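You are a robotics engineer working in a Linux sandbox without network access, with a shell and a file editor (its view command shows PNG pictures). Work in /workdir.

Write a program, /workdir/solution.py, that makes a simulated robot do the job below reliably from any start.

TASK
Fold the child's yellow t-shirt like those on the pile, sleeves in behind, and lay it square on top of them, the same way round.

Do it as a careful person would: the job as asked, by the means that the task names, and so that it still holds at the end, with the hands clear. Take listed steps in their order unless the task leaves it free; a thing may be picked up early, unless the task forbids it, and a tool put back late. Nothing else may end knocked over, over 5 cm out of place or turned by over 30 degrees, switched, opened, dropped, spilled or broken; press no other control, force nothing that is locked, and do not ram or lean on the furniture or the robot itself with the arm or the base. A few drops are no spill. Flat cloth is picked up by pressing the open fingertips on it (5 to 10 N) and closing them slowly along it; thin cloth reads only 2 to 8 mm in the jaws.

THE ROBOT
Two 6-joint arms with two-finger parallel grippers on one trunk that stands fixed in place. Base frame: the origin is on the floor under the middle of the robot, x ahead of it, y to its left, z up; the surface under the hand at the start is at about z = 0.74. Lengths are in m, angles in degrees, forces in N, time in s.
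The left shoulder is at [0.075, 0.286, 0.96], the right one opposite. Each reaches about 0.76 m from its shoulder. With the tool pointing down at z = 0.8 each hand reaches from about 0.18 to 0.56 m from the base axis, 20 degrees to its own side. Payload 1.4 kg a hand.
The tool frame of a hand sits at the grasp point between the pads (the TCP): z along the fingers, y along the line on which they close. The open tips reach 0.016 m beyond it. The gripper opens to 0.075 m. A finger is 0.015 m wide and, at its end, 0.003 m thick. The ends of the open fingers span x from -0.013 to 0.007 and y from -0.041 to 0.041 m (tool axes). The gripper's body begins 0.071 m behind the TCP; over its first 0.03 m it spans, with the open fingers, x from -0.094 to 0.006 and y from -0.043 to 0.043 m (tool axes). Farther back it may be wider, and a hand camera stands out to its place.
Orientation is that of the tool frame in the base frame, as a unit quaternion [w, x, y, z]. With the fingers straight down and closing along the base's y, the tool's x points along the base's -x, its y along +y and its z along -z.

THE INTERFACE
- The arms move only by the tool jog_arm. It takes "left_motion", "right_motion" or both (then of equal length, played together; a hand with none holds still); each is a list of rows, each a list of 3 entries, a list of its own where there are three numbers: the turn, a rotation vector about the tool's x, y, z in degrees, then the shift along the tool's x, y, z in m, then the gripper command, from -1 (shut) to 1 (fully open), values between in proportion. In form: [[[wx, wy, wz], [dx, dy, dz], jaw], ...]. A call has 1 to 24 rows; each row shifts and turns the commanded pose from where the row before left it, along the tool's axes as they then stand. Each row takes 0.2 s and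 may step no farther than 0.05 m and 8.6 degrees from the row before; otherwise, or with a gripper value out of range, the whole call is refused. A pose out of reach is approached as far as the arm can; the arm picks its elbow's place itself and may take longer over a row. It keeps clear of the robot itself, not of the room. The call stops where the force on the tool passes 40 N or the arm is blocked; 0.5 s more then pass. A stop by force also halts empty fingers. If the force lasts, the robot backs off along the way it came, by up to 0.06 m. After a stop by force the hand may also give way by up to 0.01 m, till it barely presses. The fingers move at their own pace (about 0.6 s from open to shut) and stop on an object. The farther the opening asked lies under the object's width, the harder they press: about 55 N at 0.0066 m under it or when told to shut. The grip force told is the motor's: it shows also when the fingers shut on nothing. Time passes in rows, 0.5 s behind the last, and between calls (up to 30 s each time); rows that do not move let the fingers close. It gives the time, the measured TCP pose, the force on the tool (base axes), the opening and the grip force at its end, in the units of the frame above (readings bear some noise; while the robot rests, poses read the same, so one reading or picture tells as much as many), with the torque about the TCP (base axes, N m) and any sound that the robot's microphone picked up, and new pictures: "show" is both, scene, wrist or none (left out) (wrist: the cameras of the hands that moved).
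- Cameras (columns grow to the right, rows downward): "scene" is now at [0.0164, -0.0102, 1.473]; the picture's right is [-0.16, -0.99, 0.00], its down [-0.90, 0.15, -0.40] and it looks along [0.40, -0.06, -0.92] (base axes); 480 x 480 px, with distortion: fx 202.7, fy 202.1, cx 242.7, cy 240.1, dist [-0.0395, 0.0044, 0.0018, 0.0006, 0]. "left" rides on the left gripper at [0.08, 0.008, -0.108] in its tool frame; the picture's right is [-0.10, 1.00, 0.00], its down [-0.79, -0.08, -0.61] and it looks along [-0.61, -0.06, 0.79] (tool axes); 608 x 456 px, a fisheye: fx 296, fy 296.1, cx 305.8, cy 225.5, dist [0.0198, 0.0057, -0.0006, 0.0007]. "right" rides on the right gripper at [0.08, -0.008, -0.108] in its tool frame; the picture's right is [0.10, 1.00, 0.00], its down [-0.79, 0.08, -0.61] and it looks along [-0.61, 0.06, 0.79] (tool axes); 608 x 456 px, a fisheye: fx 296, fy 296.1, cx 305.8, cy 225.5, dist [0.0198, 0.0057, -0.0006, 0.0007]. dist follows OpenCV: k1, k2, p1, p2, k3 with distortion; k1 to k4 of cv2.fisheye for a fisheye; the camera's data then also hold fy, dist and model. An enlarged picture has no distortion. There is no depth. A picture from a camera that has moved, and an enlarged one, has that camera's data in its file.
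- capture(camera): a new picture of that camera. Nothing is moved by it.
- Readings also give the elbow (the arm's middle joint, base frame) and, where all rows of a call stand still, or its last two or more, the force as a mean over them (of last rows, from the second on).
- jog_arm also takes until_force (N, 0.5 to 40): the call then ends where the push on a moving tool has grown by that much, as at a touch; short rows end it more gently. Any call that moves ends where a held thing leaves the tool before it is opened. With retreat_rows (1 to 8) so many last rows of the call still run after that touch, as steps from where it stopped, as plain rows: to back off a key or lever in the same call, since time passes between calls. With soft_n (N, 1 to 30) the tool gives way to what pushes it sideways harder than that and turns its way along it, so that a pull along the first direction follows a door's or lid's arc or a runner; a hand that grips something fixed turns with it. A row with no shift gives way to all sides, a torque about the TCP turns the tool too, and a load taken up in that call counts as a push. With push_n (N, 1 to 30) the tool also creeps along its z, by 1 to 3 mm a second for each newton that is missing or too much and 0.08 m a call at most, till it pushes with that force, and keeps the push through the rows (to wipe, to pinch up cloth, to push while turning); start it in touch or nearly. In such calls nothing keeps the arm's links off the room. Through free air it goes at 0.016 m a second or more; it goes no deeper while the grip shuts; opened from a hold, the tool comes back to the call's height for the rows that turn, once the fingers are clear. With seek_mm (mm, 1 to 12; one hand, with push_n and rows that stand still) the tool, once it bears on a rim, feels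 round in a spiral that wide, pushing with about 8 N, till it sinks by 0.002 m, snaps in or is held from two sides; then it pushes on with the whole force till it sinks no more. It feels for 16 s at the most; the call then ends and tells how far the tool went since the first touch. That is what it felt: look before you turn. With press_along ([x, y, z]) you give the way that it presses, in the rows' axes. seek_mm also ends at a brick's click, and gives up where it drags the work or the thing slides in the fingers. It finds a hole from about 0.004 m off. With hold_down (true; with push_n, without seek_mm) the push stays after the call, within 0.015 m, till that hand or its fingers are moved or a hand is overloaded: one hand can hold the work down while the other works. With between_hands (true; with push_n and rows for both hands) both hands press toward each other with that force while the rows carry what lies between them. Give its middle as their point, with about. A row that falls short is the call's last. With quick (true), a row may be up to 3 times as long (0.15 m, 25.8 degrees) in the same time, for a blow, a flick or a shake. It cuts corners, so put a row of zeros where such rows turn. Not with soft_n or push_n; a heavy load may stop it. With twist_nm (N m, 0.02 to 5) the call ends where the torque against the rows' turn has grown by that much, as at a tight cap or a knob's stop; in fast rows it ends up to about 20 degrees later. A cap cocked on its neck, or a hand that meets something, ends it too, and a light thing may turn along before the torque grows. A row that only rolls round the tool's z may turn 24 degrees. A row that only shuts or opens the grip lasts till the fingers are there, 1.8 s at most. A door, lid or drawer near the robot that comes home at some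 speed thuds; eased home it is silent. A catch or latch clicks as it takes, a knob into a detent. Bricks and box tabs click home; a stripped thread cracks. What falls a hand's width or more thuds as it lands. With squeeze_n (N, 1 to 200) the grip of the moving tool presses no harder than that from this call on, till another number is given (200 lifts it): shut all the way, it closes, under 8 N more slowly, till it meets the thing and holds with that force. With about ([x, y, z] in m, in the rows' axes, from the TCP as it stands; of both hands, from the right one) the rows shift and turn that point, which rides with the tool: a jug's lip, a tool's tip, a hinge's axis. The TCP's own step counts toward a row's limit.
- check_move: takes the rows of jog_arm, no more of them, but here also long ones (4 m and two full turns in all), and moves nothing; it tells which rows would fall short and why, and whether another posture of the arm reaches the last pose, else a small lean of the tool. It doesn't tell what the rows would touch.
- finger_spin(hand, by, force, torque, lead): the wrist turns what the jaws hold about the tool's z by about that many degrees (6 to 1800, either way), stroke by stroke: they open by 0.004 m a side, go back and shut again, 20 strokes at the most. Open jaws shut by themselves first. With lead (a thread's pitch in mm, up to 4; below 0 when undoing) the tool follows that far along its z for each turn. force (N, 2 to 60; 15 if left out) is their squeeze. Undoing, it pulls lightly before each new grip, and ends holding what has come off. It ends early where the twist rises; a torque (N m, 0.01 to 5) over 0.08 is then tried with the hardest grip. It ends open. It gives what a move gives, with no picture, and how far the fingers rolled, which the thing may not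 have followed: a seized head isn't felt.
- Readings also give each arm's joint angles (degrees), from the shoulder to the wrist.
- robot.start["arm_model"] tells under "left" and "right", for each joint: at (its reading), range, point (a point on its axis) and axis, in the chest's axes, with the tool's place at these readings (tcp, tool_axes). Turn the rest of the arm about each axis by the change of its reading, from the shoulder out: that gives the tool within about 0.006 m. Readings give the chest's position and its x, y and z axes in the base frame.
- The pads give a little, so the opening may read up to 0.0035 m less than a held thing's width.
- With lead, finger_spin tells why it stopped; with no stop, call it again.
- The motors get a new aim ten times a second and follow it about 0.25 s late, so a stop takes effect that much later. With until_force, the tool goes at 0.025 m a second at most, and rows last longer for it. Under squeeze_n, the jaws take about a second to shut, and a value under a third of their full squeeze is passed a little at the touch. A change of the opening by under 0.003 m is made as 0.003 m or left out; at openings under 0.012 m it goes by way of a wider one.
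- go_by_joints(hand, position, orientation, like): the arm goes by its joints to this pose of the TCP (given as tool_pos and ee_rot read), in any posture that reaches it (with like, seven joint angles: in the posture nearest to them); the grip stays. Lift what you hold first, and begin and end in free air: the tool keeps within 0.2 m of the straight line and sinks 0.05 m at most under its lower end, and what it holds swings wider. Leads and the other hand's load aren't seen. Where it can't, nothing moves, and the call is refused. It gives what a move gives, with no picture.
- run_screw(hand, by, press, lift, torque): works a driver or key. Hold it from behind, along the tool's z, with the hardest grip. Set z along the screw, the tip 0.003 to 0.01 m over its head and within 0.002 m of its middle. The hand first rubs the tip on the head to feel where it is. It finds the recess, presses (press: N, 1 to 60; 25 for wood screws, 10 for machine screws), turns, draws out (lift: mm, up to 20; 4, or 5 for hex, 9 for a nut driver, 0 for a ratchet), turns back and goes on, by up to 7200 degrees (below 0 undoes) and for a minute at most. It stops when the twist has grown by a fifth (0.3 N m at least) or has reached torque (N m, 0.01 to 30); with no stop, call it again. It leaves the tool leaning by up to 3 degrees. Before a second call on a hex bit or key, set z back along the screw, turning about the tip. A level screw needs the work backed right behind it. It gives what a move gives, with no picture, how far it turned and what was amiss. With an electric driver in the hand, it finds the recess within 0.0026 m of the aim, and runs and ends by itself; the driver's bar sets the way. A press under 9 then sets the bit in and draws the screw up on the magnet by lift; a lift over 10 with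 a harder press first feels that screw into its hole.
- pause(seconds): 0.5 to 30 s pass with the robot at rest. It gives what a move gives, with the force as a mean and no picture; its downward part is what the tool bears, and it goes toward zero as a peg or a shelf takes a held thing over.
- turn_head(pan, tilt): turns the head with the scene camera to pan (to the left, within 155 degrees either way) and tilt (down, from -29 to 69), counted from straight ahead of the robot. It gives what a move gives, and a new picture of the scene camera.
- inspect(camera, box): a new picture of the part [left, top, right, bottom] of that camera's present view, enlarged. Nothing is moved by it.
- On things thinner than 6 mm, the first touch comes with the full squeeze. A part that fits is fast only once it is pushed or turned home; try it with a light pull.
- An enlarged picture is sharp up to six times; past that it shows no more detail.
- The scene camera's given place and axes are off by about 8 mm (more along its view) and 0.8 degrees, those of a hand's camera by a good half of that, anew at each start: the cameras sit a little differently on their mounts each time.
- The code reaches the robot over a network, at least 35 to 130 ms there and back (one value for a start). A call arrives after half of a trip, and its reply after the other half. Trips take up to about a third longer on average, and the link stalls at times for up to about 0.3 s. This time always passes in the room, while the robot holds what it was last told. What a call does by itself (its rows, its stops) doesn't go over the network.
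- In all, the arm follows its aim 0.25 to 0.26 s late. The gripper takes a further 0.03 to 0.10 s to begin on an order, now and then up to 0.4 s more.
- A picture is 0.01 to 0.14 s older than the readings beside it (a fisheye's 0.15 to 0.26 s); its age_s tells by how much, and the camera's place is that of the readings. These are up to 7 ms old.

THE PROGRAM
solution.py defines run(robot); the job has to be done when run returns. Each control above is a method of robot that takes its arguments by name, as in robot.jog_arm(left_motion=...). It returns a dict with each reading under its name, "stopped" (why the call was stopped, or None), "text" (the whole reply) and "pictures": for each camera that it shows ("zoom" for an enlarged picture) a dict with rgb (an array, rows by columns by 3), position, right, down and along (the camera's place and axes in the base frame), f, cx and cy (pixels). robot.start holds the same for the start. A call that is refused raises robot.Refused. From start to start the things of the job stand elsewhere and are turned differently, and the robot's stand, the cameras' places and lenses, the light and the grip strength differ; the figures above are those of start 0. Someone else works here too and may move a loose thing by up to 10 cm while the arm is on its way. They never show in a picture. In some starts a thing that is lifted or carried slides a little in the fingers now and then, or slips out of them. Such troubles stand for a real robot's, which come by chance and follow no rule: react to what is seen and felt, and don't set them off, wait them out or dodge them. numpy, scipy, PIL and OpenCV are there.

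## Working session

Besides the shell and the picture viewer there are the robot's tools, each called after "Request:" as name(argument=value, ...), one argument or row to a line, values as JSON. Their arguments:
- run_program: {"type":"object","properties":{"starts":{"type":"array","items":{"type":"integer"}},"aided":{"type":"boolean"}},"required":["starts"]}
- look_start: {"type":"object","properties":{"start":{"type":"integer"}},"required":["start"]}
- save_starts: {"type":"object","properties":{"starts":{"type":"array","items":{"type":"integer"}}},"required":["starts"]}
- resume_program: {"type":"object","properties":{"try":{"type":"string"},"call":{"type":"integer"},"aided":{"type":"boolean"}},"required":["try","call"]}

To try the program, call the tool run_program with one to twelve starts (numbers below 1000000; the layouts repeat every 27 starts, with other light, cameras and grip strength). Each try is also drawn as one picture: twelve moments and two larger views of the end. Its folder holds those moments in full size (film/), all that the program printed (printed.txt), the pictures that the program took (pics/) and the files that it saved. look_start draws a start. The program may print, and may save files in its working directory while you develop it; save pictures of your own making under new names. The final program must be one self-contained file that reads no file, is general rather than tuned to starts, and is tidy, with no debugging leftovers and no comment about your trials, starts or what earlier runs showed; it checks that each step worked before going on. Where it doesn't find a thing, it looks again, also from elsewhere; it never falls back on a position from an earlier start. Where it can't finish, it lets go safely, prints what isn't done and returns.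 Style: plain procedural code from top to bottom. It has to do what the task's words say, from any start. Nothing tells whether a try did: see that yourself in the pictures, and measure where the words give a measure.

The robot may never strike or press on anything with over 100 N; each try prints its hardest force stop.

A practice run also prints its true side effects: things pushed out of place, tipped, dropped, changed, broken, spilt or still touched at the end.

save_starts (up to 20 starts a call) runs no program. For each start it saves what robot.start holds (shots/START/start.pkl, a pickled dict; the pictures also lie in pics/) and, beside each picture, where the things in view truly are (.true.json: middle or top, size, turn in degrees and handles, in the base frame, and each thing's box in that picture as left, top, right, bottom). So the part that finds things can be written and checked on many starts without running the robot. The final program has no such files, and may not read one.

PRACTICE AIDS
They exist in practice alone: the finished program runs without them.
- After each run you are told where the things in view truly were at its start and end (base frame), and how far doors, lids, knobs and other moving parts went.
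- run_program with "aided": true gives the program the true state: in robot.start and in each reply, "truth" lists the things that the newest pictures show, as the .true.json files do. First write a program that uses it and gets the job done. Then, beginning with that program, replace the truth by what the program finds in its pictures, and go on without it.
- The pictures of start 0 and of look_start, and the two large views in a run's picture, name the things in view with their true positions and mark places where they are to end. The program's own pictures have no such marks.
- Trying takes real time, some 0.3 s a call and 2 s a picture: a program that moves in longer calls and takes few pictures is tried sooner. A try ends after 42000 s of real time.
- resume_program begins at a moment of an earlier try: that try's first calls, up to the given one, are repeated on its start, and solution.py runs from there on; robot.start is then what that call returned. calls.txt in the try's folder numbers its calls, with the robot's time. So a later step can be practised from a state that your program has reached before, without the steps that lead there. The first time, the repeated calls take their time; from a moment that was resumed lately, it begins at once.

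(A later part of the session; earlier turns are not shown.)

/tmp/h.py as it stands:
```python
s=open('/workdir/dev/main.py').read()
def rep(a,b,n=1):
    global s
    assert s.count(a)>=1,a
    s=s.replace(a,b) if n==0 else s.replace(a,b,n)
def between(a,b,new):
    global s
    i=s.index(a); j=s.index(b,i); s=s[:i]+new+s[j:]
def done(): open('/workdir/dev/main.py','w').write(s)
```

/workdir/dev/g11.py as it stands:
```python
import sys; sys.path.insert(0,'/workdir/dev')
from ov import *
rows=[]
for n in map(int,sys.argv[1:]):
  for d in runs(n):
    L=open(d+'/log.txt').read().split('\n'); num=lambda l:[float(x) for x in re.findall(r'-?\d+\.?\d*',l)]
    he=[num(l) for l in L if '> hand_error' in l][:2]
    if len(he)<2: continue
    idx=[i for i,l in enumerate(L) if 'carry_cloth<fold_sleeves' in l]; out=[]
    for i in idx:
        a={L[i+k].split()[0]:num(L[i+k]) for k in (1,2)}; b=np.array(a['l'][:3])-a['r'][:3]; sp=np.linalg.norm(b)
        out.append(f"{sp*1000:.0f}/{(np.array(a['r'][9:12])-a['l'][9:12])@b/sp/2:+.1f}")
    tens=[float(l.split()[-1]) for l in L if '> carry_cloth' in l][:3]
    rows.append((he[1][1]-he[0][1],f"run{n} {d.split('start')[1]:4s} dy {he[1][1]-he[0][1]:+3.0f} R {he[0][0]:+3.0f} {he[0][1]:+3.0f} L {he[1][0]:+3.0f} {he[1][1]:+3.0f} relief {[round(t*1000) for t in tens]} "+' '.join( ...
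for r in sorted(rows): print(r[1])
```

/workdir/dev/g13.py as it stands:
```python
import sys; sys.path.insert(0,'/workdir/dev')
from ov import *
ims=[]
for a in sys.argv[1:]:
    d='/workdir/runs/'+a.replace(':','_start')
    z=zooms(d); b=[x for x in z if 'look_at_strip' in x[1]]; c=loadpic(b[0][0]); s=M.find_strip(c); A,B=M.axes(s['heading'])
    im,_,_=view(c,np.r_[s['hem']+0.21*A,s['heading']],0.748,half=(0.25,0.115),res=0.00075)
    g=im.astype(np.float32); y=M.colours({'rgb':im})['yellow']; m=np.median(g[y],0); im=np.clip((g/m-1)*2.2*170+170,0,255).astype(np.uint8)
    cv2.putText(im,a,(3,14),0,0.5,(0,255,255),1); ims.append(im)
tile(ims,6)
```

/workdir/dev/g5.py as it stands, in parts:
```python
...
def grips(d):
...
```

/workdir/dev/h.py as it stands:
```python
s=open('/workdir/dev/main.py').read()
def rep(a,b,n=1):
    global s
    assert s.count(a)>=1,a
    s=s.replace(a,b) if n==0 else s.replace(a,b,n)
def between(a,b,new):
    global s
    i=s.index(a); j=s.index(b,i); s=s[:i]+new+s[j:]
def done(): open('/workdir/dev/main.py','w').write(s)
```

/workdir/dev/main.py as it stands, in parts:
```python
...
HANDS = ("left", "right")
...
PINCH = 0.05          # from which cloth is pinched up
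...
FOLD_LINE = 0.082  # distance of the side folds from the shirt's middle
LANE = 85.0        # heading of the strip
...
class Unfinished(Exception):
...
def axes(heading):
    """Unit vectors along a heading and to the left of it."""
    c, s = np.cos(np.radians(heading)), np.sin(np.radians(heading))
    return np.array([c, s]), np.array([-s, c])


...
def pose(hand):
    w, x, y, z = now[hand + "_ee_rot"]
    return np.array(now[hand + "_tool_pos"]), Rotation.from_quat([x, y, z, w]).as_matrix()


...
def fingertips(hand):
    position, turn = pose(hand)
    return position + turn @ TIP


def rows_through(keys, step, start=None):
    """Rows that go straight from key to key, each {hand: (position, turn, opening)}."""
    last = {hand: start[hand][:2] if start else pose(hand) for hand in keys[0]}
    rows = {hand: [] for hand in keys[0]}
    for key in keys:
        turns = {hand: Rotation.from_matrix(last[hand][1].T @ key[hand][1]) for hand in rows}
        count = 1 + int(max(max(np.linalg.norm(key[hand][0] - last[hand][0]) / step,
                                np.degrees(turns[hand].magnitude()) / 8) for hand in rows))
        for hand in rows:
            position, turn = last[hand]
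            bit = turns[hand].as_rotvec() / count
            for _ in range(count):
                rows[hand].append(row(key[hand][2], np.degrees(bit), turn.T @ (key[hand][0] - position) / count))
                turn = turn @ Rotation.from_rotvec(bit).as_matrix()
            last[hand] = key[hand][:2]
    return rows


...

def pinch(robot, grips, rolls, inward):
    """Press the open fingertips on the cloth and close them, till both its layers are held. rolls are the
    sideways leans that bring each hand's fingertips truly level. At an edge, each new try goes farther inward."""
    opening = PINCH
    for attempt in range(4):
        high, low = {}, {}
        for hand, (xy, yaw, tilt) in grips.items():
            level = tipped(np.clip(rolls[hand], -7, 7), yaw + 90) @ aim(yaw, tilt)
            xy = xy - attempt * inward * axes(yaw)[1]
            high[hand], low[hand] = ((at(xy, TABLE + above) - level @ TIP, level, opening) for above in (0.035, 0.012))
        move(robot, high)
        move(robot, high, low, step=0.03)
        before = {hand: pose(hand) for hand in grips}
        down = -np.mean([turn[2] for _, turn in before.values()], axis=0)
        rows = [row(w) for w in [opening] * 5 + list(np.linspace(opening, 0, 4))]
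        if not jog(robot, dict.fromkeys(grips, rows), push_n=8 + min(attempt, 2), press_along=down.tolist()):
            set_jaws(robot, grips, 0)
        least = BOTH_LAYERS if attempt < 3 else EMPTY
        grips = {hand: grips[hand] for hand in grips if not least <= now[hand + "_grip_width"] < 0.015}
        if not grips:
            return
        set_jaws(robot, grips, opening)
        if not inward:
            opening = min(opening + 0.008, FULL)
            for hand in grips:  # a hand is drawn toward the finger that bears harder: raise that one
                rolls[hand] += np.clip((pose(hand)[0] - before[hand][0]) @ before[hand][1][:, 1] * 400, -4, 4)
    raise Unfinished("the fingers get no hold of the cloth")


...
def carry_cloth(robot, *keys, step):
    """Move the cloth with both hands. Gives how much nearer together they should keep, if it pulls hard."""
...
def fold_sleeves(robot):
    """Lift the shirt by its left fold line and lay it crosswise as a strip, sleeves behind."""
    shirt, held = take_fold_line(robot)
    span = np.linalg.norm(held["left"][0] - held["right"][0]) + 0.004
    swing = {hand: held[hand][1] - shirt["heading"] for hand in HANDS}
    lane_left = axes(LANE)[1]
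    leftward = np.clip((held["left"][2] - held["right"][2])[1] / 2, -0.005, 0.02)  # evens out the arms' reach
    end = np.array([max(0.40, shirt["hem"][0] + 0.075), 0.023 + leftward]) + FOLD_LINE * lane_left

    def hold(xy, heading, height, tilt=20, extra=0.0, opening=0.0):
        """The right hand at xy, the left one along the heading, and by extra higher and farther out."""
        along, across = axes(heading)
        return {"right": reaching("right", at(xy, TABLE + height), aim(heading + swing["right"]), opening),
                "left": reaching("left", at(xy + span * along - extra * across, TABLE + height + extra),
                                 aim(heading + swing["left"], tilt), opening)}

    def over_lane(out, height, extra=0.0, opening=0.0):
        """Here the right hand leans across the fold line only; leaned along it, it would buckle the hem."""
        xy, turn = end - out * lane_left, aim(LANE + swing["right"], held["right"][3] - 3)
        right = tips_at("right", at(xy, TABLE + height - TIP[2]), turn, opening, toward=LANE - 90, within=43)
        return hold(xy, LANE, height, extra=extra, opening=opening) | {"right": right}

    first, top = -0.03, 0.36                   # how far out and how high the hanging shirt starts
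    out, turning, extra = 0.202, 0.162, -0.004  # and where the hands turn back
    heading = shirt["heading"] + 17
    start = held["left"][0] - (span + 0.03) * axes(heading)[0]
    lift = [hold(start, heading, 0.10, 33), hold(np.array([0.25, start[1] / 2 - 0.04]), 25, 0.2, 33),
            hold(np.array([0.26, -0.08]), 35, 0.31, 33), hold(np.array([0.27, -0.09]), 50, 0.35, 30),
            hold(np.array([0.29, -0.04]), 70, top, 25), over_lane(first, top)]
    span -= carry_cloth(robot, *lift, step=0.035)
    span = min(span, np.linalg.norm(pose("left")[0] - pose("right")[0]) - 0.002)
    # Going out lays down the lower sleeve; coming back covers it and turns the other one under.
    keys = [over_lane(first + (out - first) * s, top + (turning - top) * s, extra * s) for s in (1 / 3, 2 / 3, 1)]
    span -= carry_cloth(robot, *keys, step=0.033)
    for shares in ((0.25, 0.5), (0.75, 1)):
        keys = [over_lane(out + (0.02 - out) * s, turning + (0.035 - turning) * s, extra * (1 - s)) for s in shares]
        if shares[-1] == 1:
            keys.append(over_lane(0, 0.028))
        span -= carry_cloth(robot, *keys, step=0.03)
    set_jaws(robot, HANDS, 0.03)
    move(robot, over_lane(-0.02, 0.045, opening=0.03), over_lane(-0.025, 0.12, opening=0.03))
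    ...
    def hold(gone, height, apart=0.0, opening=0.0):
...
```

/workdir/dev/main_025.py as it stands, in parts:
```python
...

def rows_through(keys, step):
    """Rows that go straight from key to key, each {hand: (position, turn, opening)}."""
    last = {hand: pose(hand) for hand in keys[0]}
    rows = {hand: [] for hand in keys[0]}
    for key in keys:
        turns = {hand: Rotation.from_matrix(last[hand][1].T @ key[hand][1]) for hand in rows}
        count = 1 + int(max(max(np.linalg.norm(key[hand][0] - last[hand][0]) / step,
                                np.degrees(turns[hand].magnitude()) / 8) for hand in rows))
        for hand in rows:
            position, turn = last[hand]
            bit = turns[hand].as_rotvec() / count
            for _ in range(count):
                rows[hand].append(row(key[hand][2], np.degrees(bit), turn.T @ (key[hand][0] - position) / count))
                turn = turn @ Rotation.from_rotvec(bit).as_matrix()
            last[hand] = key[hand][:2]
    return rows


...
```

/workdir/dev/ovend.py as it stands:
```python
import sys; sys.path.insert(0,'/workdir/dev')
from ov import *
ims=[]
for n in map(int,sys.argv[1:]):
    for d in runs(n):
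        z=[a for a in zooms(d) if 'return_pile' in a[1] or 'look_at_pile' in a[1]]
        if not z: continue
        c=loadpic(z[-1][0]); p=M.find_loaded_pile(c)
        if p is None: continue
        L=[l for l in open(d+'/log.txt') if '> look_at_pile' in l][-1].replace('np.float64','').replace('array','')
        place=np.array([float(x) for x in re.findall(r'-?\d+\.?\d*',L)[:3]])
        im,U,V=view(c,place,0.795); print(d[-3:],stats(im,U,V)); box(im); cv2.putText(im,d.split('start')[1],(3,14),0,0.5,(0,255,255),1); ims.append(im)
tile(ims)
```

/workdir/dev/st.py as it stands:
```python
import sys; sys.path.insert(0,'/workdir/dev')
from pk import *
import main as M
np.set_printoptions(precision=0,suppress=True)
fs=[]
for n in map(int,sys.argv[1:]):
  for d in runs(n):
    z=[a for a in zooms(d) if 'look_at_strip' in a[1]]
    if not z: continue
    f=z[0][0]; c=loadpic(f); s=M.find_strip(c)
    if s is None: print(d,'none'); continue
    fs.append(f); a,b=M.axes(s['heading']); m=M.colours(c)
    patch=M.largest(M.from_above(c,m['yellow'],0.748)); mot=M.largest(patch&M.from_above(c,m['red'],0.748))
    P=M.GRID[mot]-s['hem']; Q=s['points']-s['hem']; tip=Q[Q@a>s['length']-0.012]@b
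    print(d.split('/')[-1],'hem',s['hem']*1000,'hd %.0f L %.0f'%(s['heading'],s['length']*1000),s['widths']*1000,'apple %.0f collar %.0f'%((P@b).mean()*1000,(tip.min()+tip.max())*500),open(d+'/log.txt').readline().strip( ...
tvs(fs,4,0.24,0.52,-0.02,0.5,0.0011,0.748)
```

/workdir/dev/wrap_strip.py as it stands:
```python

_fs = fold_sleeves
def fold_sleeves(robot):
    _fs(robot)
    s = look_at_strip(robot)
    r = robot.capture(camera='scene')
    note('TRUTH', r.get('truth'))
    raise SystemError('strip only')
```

```bash
cd /workdir; python3 - <<'E'
exec(open('/workdir/dev/h.py').read())
rep("def rows_through(keys, step, start=None):","def rows_through(keys, step):")
rep("{hand: start[hand][:2] if start else pose(hand) for hand in keys[0]}","{hand: pose(hand) for hand in keys[0]}")
rep('''    """Press the open fingertips on the cloth and close them, till both its layers are held. rolls are the
    sideways leans that bring each hand's fingertips truly level. At an edge, each new try goes farther inward."""
    opening = PINCH
''','''    """Press the open fingertips on the cloth and close them, till both its layers are held. rolls are the
    sideways leans that bring each hand's fingertips truly level. At an edge, each new try goes farther inward.
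    Gives where the fingertips came down."""
    opening, spots = PINCH, {}
''')
rep('''        before = {hand: pose(hand) for hand in grips}
''','''        before = {hand: pose(hand) for hand in grips}
        spots.update({hand: fingertips(hand)[:2] for hand in grips})
''')
rep('''        if not grips:
            return
''','''        if not grips:
            return spots
''')
rep('''    pinch(robot, grips, rolls, inward)
    return {hand: (xy + shifts[hand], yaw, shifts[hand], tilt) for hand, (xy, yaw, tilt) in grips.items()}''',
'''    spots = pinch(robot, grips, rolls, inward)
    return {hand: (spots[hand] + shifts[hand], yaw, shifts[hand], tilt) for hand, (_, yaw, tilt) in grips.items()}''')
between('''    span = np.linalg.norm(held["left"][0] - held["right"][0]) + 0.004''','''    def hold(xy, heading, height''','''    swing = {hand: held[hand][1] - shirt["heading"] for hand in HANDS}
    astray = (held["left"][2] - held["right"][2])[1]  # how much farther apart the hands are crosswise than they read
    span = np.linalg.norm(held["left"][0] - held["right"][0]) - 0.002 - 0.35 * astray
    lane_left = axes(LANE)[1]
    leftward = np.clip(astray / 2, -0.005, 0.02)  # evens out the arms' reach
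    end = np.array([max(0.40, shirt["hem"][0] + 0.075), 0.023 + leftward]) + FOLD_LINE * lane_left

''')
between('''    first, top = -0.03, 0.36 ''','''    # Going out lays down''','''    first, top = -0.03, 0.36                  # how far out and how high the hanging shirt starts
    out, turning, extra = 0.188, 0.148, 0.014  # and where the hands turn back
    heading = shirt["heading"] + 17
    start = held["left"][0] - (span + 0.03) * axes(heading)[0]
    span -= carry_cloth(robot, hold(start, heading, 0.10, 33), hold([0.25, start[1] / 2 - 0.04], 25, 0.2, 33), step=0.035)
    span -= carry_cloth(robot, hold([0.26, -0.08], 35, 0.31, 33), hold([0.27, -0.09], 50, 0.35, 30),
                        hold([0.29, -0.04], 70, top, 25), over_lane(first, top), step=0.035)
    for _ in range(2):  # any pull is eased here, or it would bend the strokes that follow
        span -= carry_cloth(robot, over_lane(first, top), step=0.035)
    span = np.linalg.norm(pose("left")[0] - pose("right")[0]) - 0.002
''')
done()
E
sed -n 662,712p dev/main.py; python3 dev/dry2.py 0 4 18 23 -e; cat dev/main.py dev/wrap.py dev/wrap_strip.py > solution.py; python3 -c "import solution"; cp dev/main.py dev/main_048.py
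```

```text
def fold_sleeves(robot):
    """Lift the shirt by its left fold line and lay it crosswise as a strip, sleeves behind."""
    shirt, held = take_fold_line(robot)
    swing = {hand: held[hand][1] - shirt["heading"] for hand in HANDS}
    astray = (held["left"][2] - held["right"][2])[1]  # how much farther apart the hands are crosswise than they read
    span = np.linalg.norm(held["left"][0] - held["right"][0]) - 0.002 - 0.35 * astray
    lane_left = axes(LANE)[1]
    leftward = np.clip(astray / 2, -0.005, 0.02)  # evens out the arms' reach
    end = np.array([max(0.40, shirt["hem"][0] + 0.075), 0.023 + leftward]) + FOLD_LINE * lane_left

    def hold(xy, heading, height, tilt=20, extra=0.0, opening=0.0):
        """The right hand at xy, the left one along the heading, and by extra higher and farther out."""
        along, across = axes(heading)
        return {"right": reaching("right", at(xy, TABLE + height), aim(heading + swing["right"]), opening),
                "left": reaching("left", at(xy + span * along - extra * across, TABLE + height + extra),
                                 aim(heading + swing["left"], tilt), opening)}

    def over_lane(out, height, extra=0.0, opening=0.0):
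        """Here the right hand leans across the fold line only; leaned along it, it would buckle the hem."""
        xy, turn = end - out * lane_left, aim(LANE + swing["right"], held["right"][3] - 3)
        right = tips_at("right", at(xy, TABLE + height - TIP[2]), turn, opening, toward=LANE - 90, within=43)
        return hold(xy, LANE, height, extra=extra, opening=opening) | {"right": right}

    first, top = -0.03, 0.36                  # how far out and how high the hanging shirt starts
    out, turning, extra = 0.188, 0.148, 0.014  # and where the hands turn back
    heading = shirt["heading"] + 17
    start = held["left"][0] - (span + 0.03) * axes(heading)[0]
    span -= carry_cloth(robot, hold(start, heading, 0.10, 33), hold([0.25, start[1] / 2 - 0.04], 25, 0.2, 33), step=0.035)
    span -= carry_cloth(robot, hold([0.26, -0.08], 35, 0.31, 33), hold([0.27, -0.09], 50, 0.35, 30),
                        hold([0.29, -0.04], 70, top, 25), over_lane(first, top), step=0.035)
    for _ in range(2):  # any pull is eased here, or it would bend the strokes that follow
        span -= carry_cloth(robot, over_lane(first, top), step=0.035)
    span = np.linalg.norm(pose("left")[0] - pose("right")[0]) - 0.002
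    # Going out lays down the lower sleeve; coming back covers it and turns the other one under.
    keys = [over_lane(first + (out - first) * s, top + (turning - top) * s, extra * s) for s in (1 / 3, 2 / 3, 1)]
    span -= carry_cloth(robot, *keys, step=0.033)
    for shares in ((0.25, 0.5), (0.75, 1)):
        keys = [over_lane(out + (0.02 - out) * s, turning + (0.035 - turning) * s, extra * (1 - s)) for s in shares]
        if shares[-1] == 1:
            keys.append(over_lane(0, 0.028))
        span -= carry_cloth(robot, *keys, step=0.03)
    set_jaws(robot, HANDS, 0.03)
    move(robot, over_lane(-0.02, 0.045, opening=0.03), over_lane(-0.025, 0.12, opening=0.03))
    stand_aside(robot)


def look_at_strip(robot):
    return search(robot, find_strip, "shirt with its sleeves folded in", (0.4, 0.2), 0.36)

Done: the shirt is folded and lies square on the pile.
0 [ 0.41 -0.52] 10 t 247 bad 0  7
Done: the shirt is folded and lies square on the pile.
4 [ 0.42 -0.44] -15 t 224 bad 0  6
Done: the shirt is folded and lies square on the pile.
18 [ 0.53 -0.52] -20 t 288 bad 0  9
Done: the shirt is folded and lies square on the pile.
23 [ 0.37 -0.26] 10 t 278 bad 5  7
      18 pinch/take right [0.275 0.17  0.809] [62. 80. 14. 84. 92. 57.] 0.517
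      19 pinch/take right [0.271 0.166 0.793] [60. 80. 17. 85. 88. 77.] 0.516
```

```bash
cd /workdir; cat dev/main.py dev/wrap.py > solution.py; python3 -c "import solution"
```

```text
(no output)
```

Request:
run_program(
  starts=[648,650,652,654,655,656,657,660,663,665,666,671],
)

```text
start 648: the program ran to its end; ended at 366 s after 169 calls; force stops 0; side effects: none; picture: runs/048_start648/film.png
truly, at the start (base frame, m): yellow t-shirt middle [0.4, -0.06, 0.742], its own corners (two of the hem, then the upper outer ends) [[0.169, 0.107, 0.742], [0.168, -0.226, 0.742], [0.515, -0.312, 0.743], [0.515, 0.192, 0.743]], the middle of its top edge [0.603, -0.06, 0.742], 100% lying open
truly, at the end (base frame, m): yellow t-shirt middle [0.411, -0.516, 0.795], its own corners (two of the hem, then the upper outer ends) [[0.512, -0.502, 0.795], [0.529, -0.543, 0.791], [0.449, -0.47, 0.791], [0.454, -0.566, 0.799]], the middle of its top edge [0.514, -0.507, 0.798], 26% lying open; folded teal t-shirt middle [0.414, -0.523, 0.771], turned -90.0 degrees; folded white t-shirt middle [0.42, -0.52, 0.75], turned -90.0 degrees
Done: the shirt is folded and lies square on the pile.

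start 650: the program ran to its end; ended at 409 s after 186 calls; force stops 0; side effects: none; picture: runs/048_start650/film.png
truly, at the start (base frame, m): yellow t-shirt middle [0.499, -0.017, 0.742], its own corners (two of the hem, then the upper outer ends) [[0.278, 0.162, 0.742], [0.258, -0.17, 0.742], [0.599, -0.276, 0.743], [0.628, 0.228, 0.743]], the middle of its top edge [0.702, -0.029, 0.742], 100% lying open; folded teal t-shirt middle [0.431, -0.464, 0.771], turned -61.0 degrees; folded white t-shirt middle [0.438, -0.46, 0.75], turned -64.0 degrees
truly, at the end (base frame, m): yellow t-shirt middle [0.401, -0.45, 0.795], its own corners (two of the hem, then the upper outer ends) [[0.487, -0.371, 0.793], [0.492, -0.415, 0.792], [0.424, -0.377, 0.796], [0.432, -0.507, 0.803]], the middle of its top edge [0.496, -0.391, 0.792], 25% lying open; folded teal t-shirt middle [0.412, -0.461, 0.771], turned -73.0 degrees; folded white t-shirt middle [0.419, -0.449, 0.75], turned -75.0 degrees
Done: the shirt is folded and lies square on the pile.

start 652: the program ran to its end; ended at 387 s after 182 calls; force stops 0; side effects: none; picture: runs/048_start652/film.png
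truly, at the start (base frame, m): yellow t-shirt middle [0.421, -0.012, 0.742], its own corners (two of the hem, then the upper outer ends) [[0.193, 0.16, 0.742], [0.186, -0.173, 0.742], [0.53, -0.267, 0.743], [0.541, 0.238, 0.743]], the middle of its top edge [0.624, -0.017, 0.742], 100% lying open; folded teal t-shirt middle [0.422, -0.437, 0.771], turned -105.0 degrees
truly, at the end (base frame, m): yellow t-shirt middle [0.407, -0.422, 0.795], its own corners (two of the hem, then the upper outer ends) [[0.519, -0.436, 0.789], [0.514, -0.456, 0.789], [0.437, -0.386, 0.791], [0.398, -0.493, 0.801]], the middle of its top edge [0.51, -0.451, 0.794], 24% lying open; folded teal t-shirt middle [0.412, -0.426, 0.771], turned -112.0 degrees; folded white t-shirt middle [0.415, -0.427, 0.75], turned -114.0 degrees
Done: the shirt is folded and lies square on the pile.

start 654: the program ran to its end; ended at 435 s after 201 calls; force stops 0; side effects: none; picture: runs/048_start654/film.png
truly, at the start (base frame, m): yellow t-shirt middle [0.461, -0.007, 0.742], its own corners (two of the hem, then the upper outer ends) [[0.226, 0.154, 0.742], [0.234, -0.179, 0.742], [0.582, -0.256, 0.743], [0.57, 0.248, 0.743]], the middle of its top edge [0.664, -0.002, 0.742], 100% lying open; folded teal t-shirt middle [0.361, -0.461, 0.771], turned -101.0 degrees
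truly, at the end (base frame, m): yellow t-shirt middle [0.347, -0.448, 0.794], its own corners (two of the hem, then the upper outer ends) [[0.464, -0.455, 0.795], [0.443, -0.498, 0.792], [0.398, -0.417, 0.791], [0.356, -0.514, 0.803]], the middle of its top edge [0.45, -0.475, 0.796], 26% lying open; folded teal t-shirt middle [0.351, -0.456, 0.771], turned -105.0 degrees; folded white t-shirt middle [0.357, -0.459, 0.75], turned -107.0 degrees
Done: the shirt is folded and lies square on the pile.

start 655: the program ran to its end; ended at 332 s after 153 calls; force stops 0; side effects: none; picture: runs/048_start655/film.png
truly, at the start (base frame, m): yellow t-shirt middle [0.466, -0.05, 0.742], its own corners (two of the hem, then the upper outer ends) [[0.236, 0.118, 0.742], [0.233, -0.214, 0.742], [0.579, -0.303, 0.743], [0.583, 0.201, 0.743]], the middle of its top edge [0.669, -0.052, 0.742], 100% lying open; folded teal t-shirt middle [0.389, -0.471, 0.771], turned -88.0 degrees; folded white t-shirt middle [0.399, -0.467, 0.75], turned -91.0 degrees
truly, at the end (base frame, m): yellow t-shirt middle [0.383, -0.464, 0.794], its own corners (two of the hem, then the upper outer ends) [[0.485, -0.444, 0.796], [0.481, -0.452, 0.798], [0.42, -0.404, 0.79], [0.409, -0.523, 0.798]], the middle of its top edge [0.489, -0.451, 0.799], 25% lying open; folded teal t-shirt middle [0.382, -0.473, 0.771], turned -84.0 degrees; folded white t-shirt middle [0.388, -0.458, 0.75], turned -85.0 degrees
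Done: the shirt is folded and lies square on the pile.

start 656: the program ran to its end; ended at 366 s after 175 calls; force stops 0; side effects: none; picture: runs/048_start656/film.png
truly, at the start (base frame, m): yellow t-shirt middle [0.451, 0.04, 0.742], its own corners (two of the hem, then the upper outer ends) [[0.21, 0.192, 0.742], [0.231, -0.14, 0.742], [0.581, -0.204, 0.743], [0.55, 0.299, 0.743]], the middle of its top edge [0.654, 0.053, 0.742], 100% lying open; folded teal t-shirt middle [0.35, -0.418, 0.771], turned -79.0 degrees; folded white t-shirt middle [0.361, -0.406, 0.75], turned -82.0 degrees
truly, at the end (base frame, m): yellow t-shirt middle [0.355, -0.409, 0.794], its own corners (two of the hem, then the upper outer ends) [[0.473, -0.356, 0.782], [0.458, -0.44, 0.791], [0.403, -0.387, 0.787], [0.375, -0.458, 0.802]], the middle of its top edge [0.451, -0.372, 0.792], 28% lying open; folded teal t-shirt middle [0.352, -0.414, 0.771], turned -86.0 degrees; folded white t-shirt middle [0.361, -0.404, 0.75], turned -83.0 degrees
Done: the shirt is folded and lies square on the pile.

start 657: the program ran to its end; ended at 319 s after 151 calls; force stops 0; side effects: none; picture: runs/048_start657/film.png
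truly, at the start (base frame, m): yellow t-shirt middle [0.429, 0.023, 0.742], its own corners (two of the hem, then the upper outer ends) [[0.193, 0.184, 0.742], [0.202, -0.149, 0.742], [0.55, -0.226, 0.743], [0.537, 0.279, 0.743]], the middle of its top edge [0.632, 0.029, 0.742], 100% lying open; folded teal t-shirt middle [0.392, -0.407, 0.771], turned -94.0 degrees; folded white t-shirt middle [0.402, -0.408, 0.75], turned -97.0 degrees
truly, at the end (base frame, m): yellow t-shirt middle [0.368, -0.395, 0.794], its own corners (two of the hem, then the upper outer ends) [[0.466, -0.353, 0.788], [0.464, -0.384, 0.792], [0.423, -0.345, 0.791], [0.41, -0.456, 0.799]], the middle of its top edge [0.477, -0.383, 0.79], 27% lying open; folded teal t-shirt middle [0.377, -0.403, 0.771], turned -85.0 degrees; folded white t-shirt middle [0.386, -0.397, 0.75], turned -87.0 degrees
Done: the shirt is folded and lies square on the pile.

start 660: the program ran to its end; ended at 365 s after 179 calls; force stops 0; side effects: none; picture: runs/048_start660/film.png
truly, at the start (base frame, m): yellow t-shirt middle [0.419, -0.058, 0.742], its own corners (two of the hem, then the upper outer ends) [[0.202, 0.127, 0.742], [0.175, -0.204, 0.742], [0.513, -0.318, 0.743], [0.554, 0.185, 0.743]], the middle of its top edge [0.621, -0.074, 0.742], 100% lying open; folded teal t-shirt middle [0.321, -0.515, 0.771], turned -104.0 degrees; folded white t-shirt middle [0.331, -0.515, 0.75], turned -106.0 degrees
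truly, at the end (base frame, m): yellow t-shirt middle [0.291, -0.494, 0.795], its own corners (two of the hem, then the upper outer ends) [[0.4, -0.496, 0.791], [0.381, -0.533, 0.792], [0.334, -0.457, 0.79], [0.297, -0.565, 0.8]], the middle of its top edge [0.402, -0.512, 0.792], 25% lying open; folded teal t-shirt middle [0.301, -0.506, 0.771], turned -106.0 degrees; folded white t-shirt middle [0.305, -0.509, 0.75], turned -108.0 degrees
Done: the shirt is folded and lies square on the pile.

start 663: the program ran to its end; ended at 390 s after 176 calls; force stops 0; side effects: none; picture: runs/048_start663/film.png
truly, at the start (base frame, m): yellow t-shirt middle [0.489, -0.133, 0.742], its own corners (two of the hem, then the upper outer ends) [[0.259, 0.035, 0.742], [0.256, -0.298, 0.742], [0.602, -0.386, 0.743], [0.606, 0.118, 0.743]], the middle of its top edge [0.692, -0.134, 0.742], 100% lying open; folded teal t-shirt middle [0.378, -0.508, 0.771], turned -97.0 degrees; folded white t-shirt middle [0.388, -0.512, 0.75], turned -100.0 degrees
truly, at the end (base frame, m): yellow t-shirt middle [0.357, -0.49, 0.794], its own corners (two of the hem, then the upper outer ends) [[0.465, -0.448, 0.786], [0.465, -0.52, 0.788], [0.392, -0.451, 0.792], [0.382, -0.558, 0.801]], the middle of its top edge [0.464, -0.475, 0.787], 26% lying open; folded teal t-shirt middle [0.362, -0.506, 0.771], turned -90.0 degrees; folded white t-shirt middle [0.368, -0.504, 0.75], turned -92.0 degrees
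Done: the shirt is folded and lies square on the pile.

start 665: the program ran to its end; ended at 348 s after 169 calls; force stops 0; side effects: none; picture: runs/048_start665/film.png
truly, at the start (base frame, m): yellow t-shirt middle [0.509, -0.107, 0.742], its own corners (two of the hem, then the upper outer ends) [[0.292, 0.078, 0.742], [0.265, -0.254, 0.742], [0.603, -0.367, 0.743], [0.644, 0.136, 0.743]], the middle of its top edge [0.711, -0.123, 0.742], 100% lying open
truly, at the end (base frame, m): yellow t-shirt middle [0.524, -0.499, 0.793], its own corners (two of the hem, then the upper outer ends) [[0.629, -0.424, 0.781], [0.652, -0.495, 0.769], [0.555, -0.432, 0.791], [0.543, -0.568, 0.801]], the middle of its top edge [0.617, -0.502, 0.793], 27% lying open
Done: the shirt is folded and lies square on the pile.

start 666: the program ran to its end; ended at 421 s after 190 calls; force stops 0; side effects: none; picture: runs/048_start666/film.png
truly, at the start (base frame, m): yellow t-shirt middle [0.512, -0.112, 0.742], its own corners (two of the hem, then the upper outer ends) [[0.287, 0.063, 0.742], [0.275, -0.27, 0.742], [0.617, -0.369, 0.743], [0.636, 0.136, 0.743]], the middle of its top edge [0.715, -0.12, 0.742], 100% lying open; folded teal t-shirt middle [0.532, -0.52, 0.771], turned -110.0 degrees; folded white t-shirt middle [0.541, -0.518, 0.75], turned -112.0 degrees
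truly, at the end (base frame, m): yellow t-shirt middle [0.493, -0.514, 0.795], its own corners (two of the hem, then the upper outer ends) [[0.611, -0.516, 0.786], [0.568, -0.579, 0.789], [0.529, -0.502, 0.791], [0.502, -0.579, 0.799]], the middle of its top edge [0.607, -0.513, 0.792], 28% lying open; folded teal t-shirt middle [0.512, -0.515, 0.771], turned -103.0 degrees
Done: the shirt is folded and lies square on the pile.

start 671: the program ran to its end; ended at 424 s after 207 calls; force stops 0; side effects: none; picture: runs/048_start671/film.png
truly, at the start (base frame, m): yellow t-shirt middle [0.484, 0.096, 0.742], its own corners (two of the hem, then the upper outer ends) [[0.259, 0.27, 0.742], [0.247, -0.062, 0.742], [0.59, -0.16, 0.743], [0.608, 0.344, 0.743]], the middle of its top edge [0.687, 0.089, 0.742], 100% lying open; folded teal t-shirt middle [0.366, -0.262, 0.771], turned -80.0 degrees; folded white t-shirt middle [0.377, -0.251, 0.75], turned -83.0 degrees
truly, at the end (base frame, m): yellow t-shirt middle [0.349, -0.252, 0.794], its own corners (two of the hem, then the upper outer ends) [[0.471, -0.242, 0.779], [0.435, -0.307, 0.791], [0.403, -0.202, 0.795], [0.355, -0.305, 0.796]], the middle of its top edge [0.458, -0.244, 0.795], 28% lying open; folded teal t-shirt middle [0.342, -0.26, 0.771], turned -97.0 degrees
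Done: the shirt is folded and lies square on the pile.
```

```bash
cd /workdir; python3 dev/ovend.py 48; cp /tmp/a.png /tmp/end.png; python3 dev/ov.py 48 | cut -c1-40; python3 dev/st.py 48 | cut -c1-120; python3 dev/g11.py 48; python3 dev/g13.py 048:648 048:650 048:652 048:654 048:655 048:656 048:657 048:660 048:663 048:665 048:666 048:671; grep -c "TEXT" runs/048*/log.txt | tr '\n' ' '
```

```text
648 u -105..113 v 117..-93 L 218 W 210 fold l/r -105 -98 sides@fold [ 96. -91.] @sh [115. -86.] apple v -3
650 u -124..116 v 108..-95 L 240 W 203 fold l/r -124 -102 sides@fold [ 87. -95.] @sh [105. -69.] apple v -8
652 u -124..123 v 102..-87 L 247 W 189 fold l/r -124 -104 sides@fold [ 79. -84.] @sh [101. -82.] apple v -8
654 u -116..112 v 100..-97 L 228 W 197 fold l/r -111 -114 sides@fold [ 99. -77.] @sh [ 98. -95.] apple v 12
655 u -108..124 v 109..-87 L 232 W 196 fold l/r -108 -101 sides@fold [ 95. -80.] @sh [107. -83.] apple v -3
656 u -102..121 v 114..-99 L 223 W 213 fold l/r -102 -97 sides@fold [ 95. -92.] @sh [110. -97.] apple v 7
657 u -119..108 v 114..-90 L 227 W 204 fold l/r -119 -113 sides@fold [ 95. -86.] @sh [113. -88.] apple v 2
660 u -126..112 v 109..-86 L 238 W 195 fold l/r -126 -117 sides@fold [ 94. -86.] @sh [108. -84.] apple v 4
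663 u -112..118 v 121..-84 L 230 W 205 fold l/r -112 -103 sides@fold [103. -84.] @sh [120. -79.] apple v 12
665 u -94..118 v 125..-99 L 212 W 224 fold l/r -94 -28 sides@fold [ 88. -80.] @sh [117. -97.] apple v -19
666 u -126..92 v 102..-98 L 218 W 200 fold l/r -121 -123 sides@fold [ 90. -88.] @sh [ 99. -94.] apple v 6
671 u -112..118 v 107..-101 L 230 W 208 fold l/r -99 -109 sides@fold [ 98. -77.] @sh [ 105. -100.] apple v 14
648 strip hd -1 hem u 187 v -5 | u -105.
650 strip hd -0 hem u 175 v +1 | u -122.
652 strip hd -2 hem u 186 v -8 | u -117.
654 strip hd +0 hem u 179 v +6 | u -114.
655 strip hd +0 hem u 190 v -2 | u -105.
656 strip hd -4 hem u 181 v -8 | u -106.
657 strip hd -2 hem u 174 v +3 | u -113.
660 strip hd +3 hem u 162 v -3 | u -117.
663 strip hd -3 hem u 173 v -0 | u -112.
665 strip hd -2 hem u 176 v -11 | u -102
666 strip hd +0 hem u 175 v +10 | u -123
671 strip hd -2 hem u 186 v -7 | u -117.
048_start648 hem [371.  17.] hd 83 L 417 [157. 155. 159. 168. 172. 174. 167. 162. 157.] apple 3 collar -6 head turn_head
048_start650 hem [367.  -6.] hd 85 L 421 [150. 155. 154. 156. 162. 160. 160. 160. 154.] apple -0 collar -5 head turn_hea
048_start652 hem [379.   4.] hd 83 L 432 [153. 155. 161. 165. 168. 168. 170. 167. 163.] apple 0 collar -2 head turn_head
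048_start654 hem [376.  15.] hd 85 L 428 [166. 169. 169. 172. 172. 171. 172. 168. 162.] apple 4 collar -0 head turn_head
048_start655 hem [403.  17.] hd 83 L 426 [147. 150. 153. 158. 160. 164. 168. 163. 157.] apple -6 collar -2 head turn_hea
048_start656 hem [372.   2.] hd 82 L 431 [173. 179. 175. 173. 170. 173. 173. 179. 183.] apple 5 collar -15 head turn_hea
048_start657 hem [374.  -0.] hd 83 L 418 [158. 157. 164. 167. 169. 165. 162. 162. 164.] apple -5 collar -1 head turn_hea
048_start660 hem [369.  -3.] hd 84 L 424 [161. 165. 165. 164. 164. 164. 162. 157. 148.] apple 5 collar -3 head turn_head
048_start663 hem [374.   0.] hd 85 L 420 [171. 173. 171. 171. 166. 164. 163. 160. 159.] apple 4 collar -3 head turn_head
048_start665 hem [368.   6.] hd 83 L 420 [165. 164. 159. 157. 157. 158. 165. 152. 150.] apple -7 collar -10 head turn_he
048_start666 hem [369.   2.] hd 85 L 417 [164. 167. 169. 167. 162. 161. 165. 168. 162.] apple 7 collar -5 head turn_head
048_start671 hem [390. -16.] hd 85 L 438 [159. 164. 168. 173. 171. 170. 175. 177. 169.] apple -2 collar -5 head turn_hea
run48 648  dy -16 R -10 +14 L +12  -2 relief [0, 0, 0] 351/+0.3 368/-0.3 367/+1.9 368/+2.6 368/+0.6 368/+0.9 374/+4.1
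run48 656  dy  +2 R  -3  +2 L +26  +4 relief [0, 0, 28] 345/+1.8 346/+0.1 353/+5.6 345/+2.7 359/+5.8 348/+0.4 342/+3.2
run48 665  dy  +2 R -13  -0 L  +2  +2 relief [0, 0, 0] 351/+0.4 358/-0.0 361/+0.6 362/+2.1 372/+2.8 365/+2.5 363/+4.0
run48 652  dy  +6 R +19 -13 L +32  -7 relief [0, 0, 0] 355/+0.5 364/-0.4 367/+1.5 368/+2.2 374/+3.5 366/+1.3 367/+3.1
run48 657  dy +17 R  -1 -12 L  -7  +5 relief [6, 0, 0] 352/+2.0 356/-1.3 356/+1.0 355/-1.3 357/-1.3 344/+0.3 362/+1.4
run48 663  dy +17 R  -0 -32 L  +7 -15 relief [0, 0, 12] 338/-1.3 338/+0.0 343/+3.0 338/+3.3 353/+2.3 342/+0.1 342/+3.3
run48 654  dy +20 R  +0 -14 L +13  +6 relief [0, 0, 0] 348/-0.3 358/-0.4 358/-0.0 360/+2.8 367/+0.0 359/-0.6 362/+3.7
run48 660  dy +23 R  -8 -27 L  +5  -4 relief [0, 0, 0] 343/-0.3 344/+0.4 351/+1.7 354/+3.8 367/+4.5 356/+2.3 352/+4.6
run48 666  dy +26 R -17 -18 L -12  +8 relief [0, 0, 8] 349/+1.0 348/+0.0 352/+2.5 349/+0.6 360/+2.7 351/+0.2 352/+1.5
run48 655  dy +32 R +28 -14 L +36 +18 relief [0, 0, 4] 340/-0.8 349/-0.4 352/+2.1 347/+1.1 352/+1.4 343/-0.4 351/+4.1
run48 671  dy +42 R +16 -34 L +31  +8 relief [0, 23, 0] 344/+1.4 339/+2.4 333/+1.3 336/+0.7 350/+3.8 337/+2.9 334/+4.3
run48 650  dy +46 R  -9 -40 L  -8  +6 relief [0, 0, 0] 337/+1.3 339/+0.1 343/+0.1 346/+3.3 356/+3.8 342/+1.2 347/+4.2
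runs/048_start648/log.txt:0 runs/048_start650/log.txt:2 runs/048_start652/log.txt:0 runs/048_start654/log.txt:0 runs/048_start655/log.txt:0 runs/048_start656/log.txt:0 runs/048_start657/log.txt:1 runs/048_start660/log.txt:0 runs/048_start663/log.txt:0 runs/048_start665/log.txt:0 runs/048_start666/log.txt:0 runs/048_start671/log.txt:7 
```

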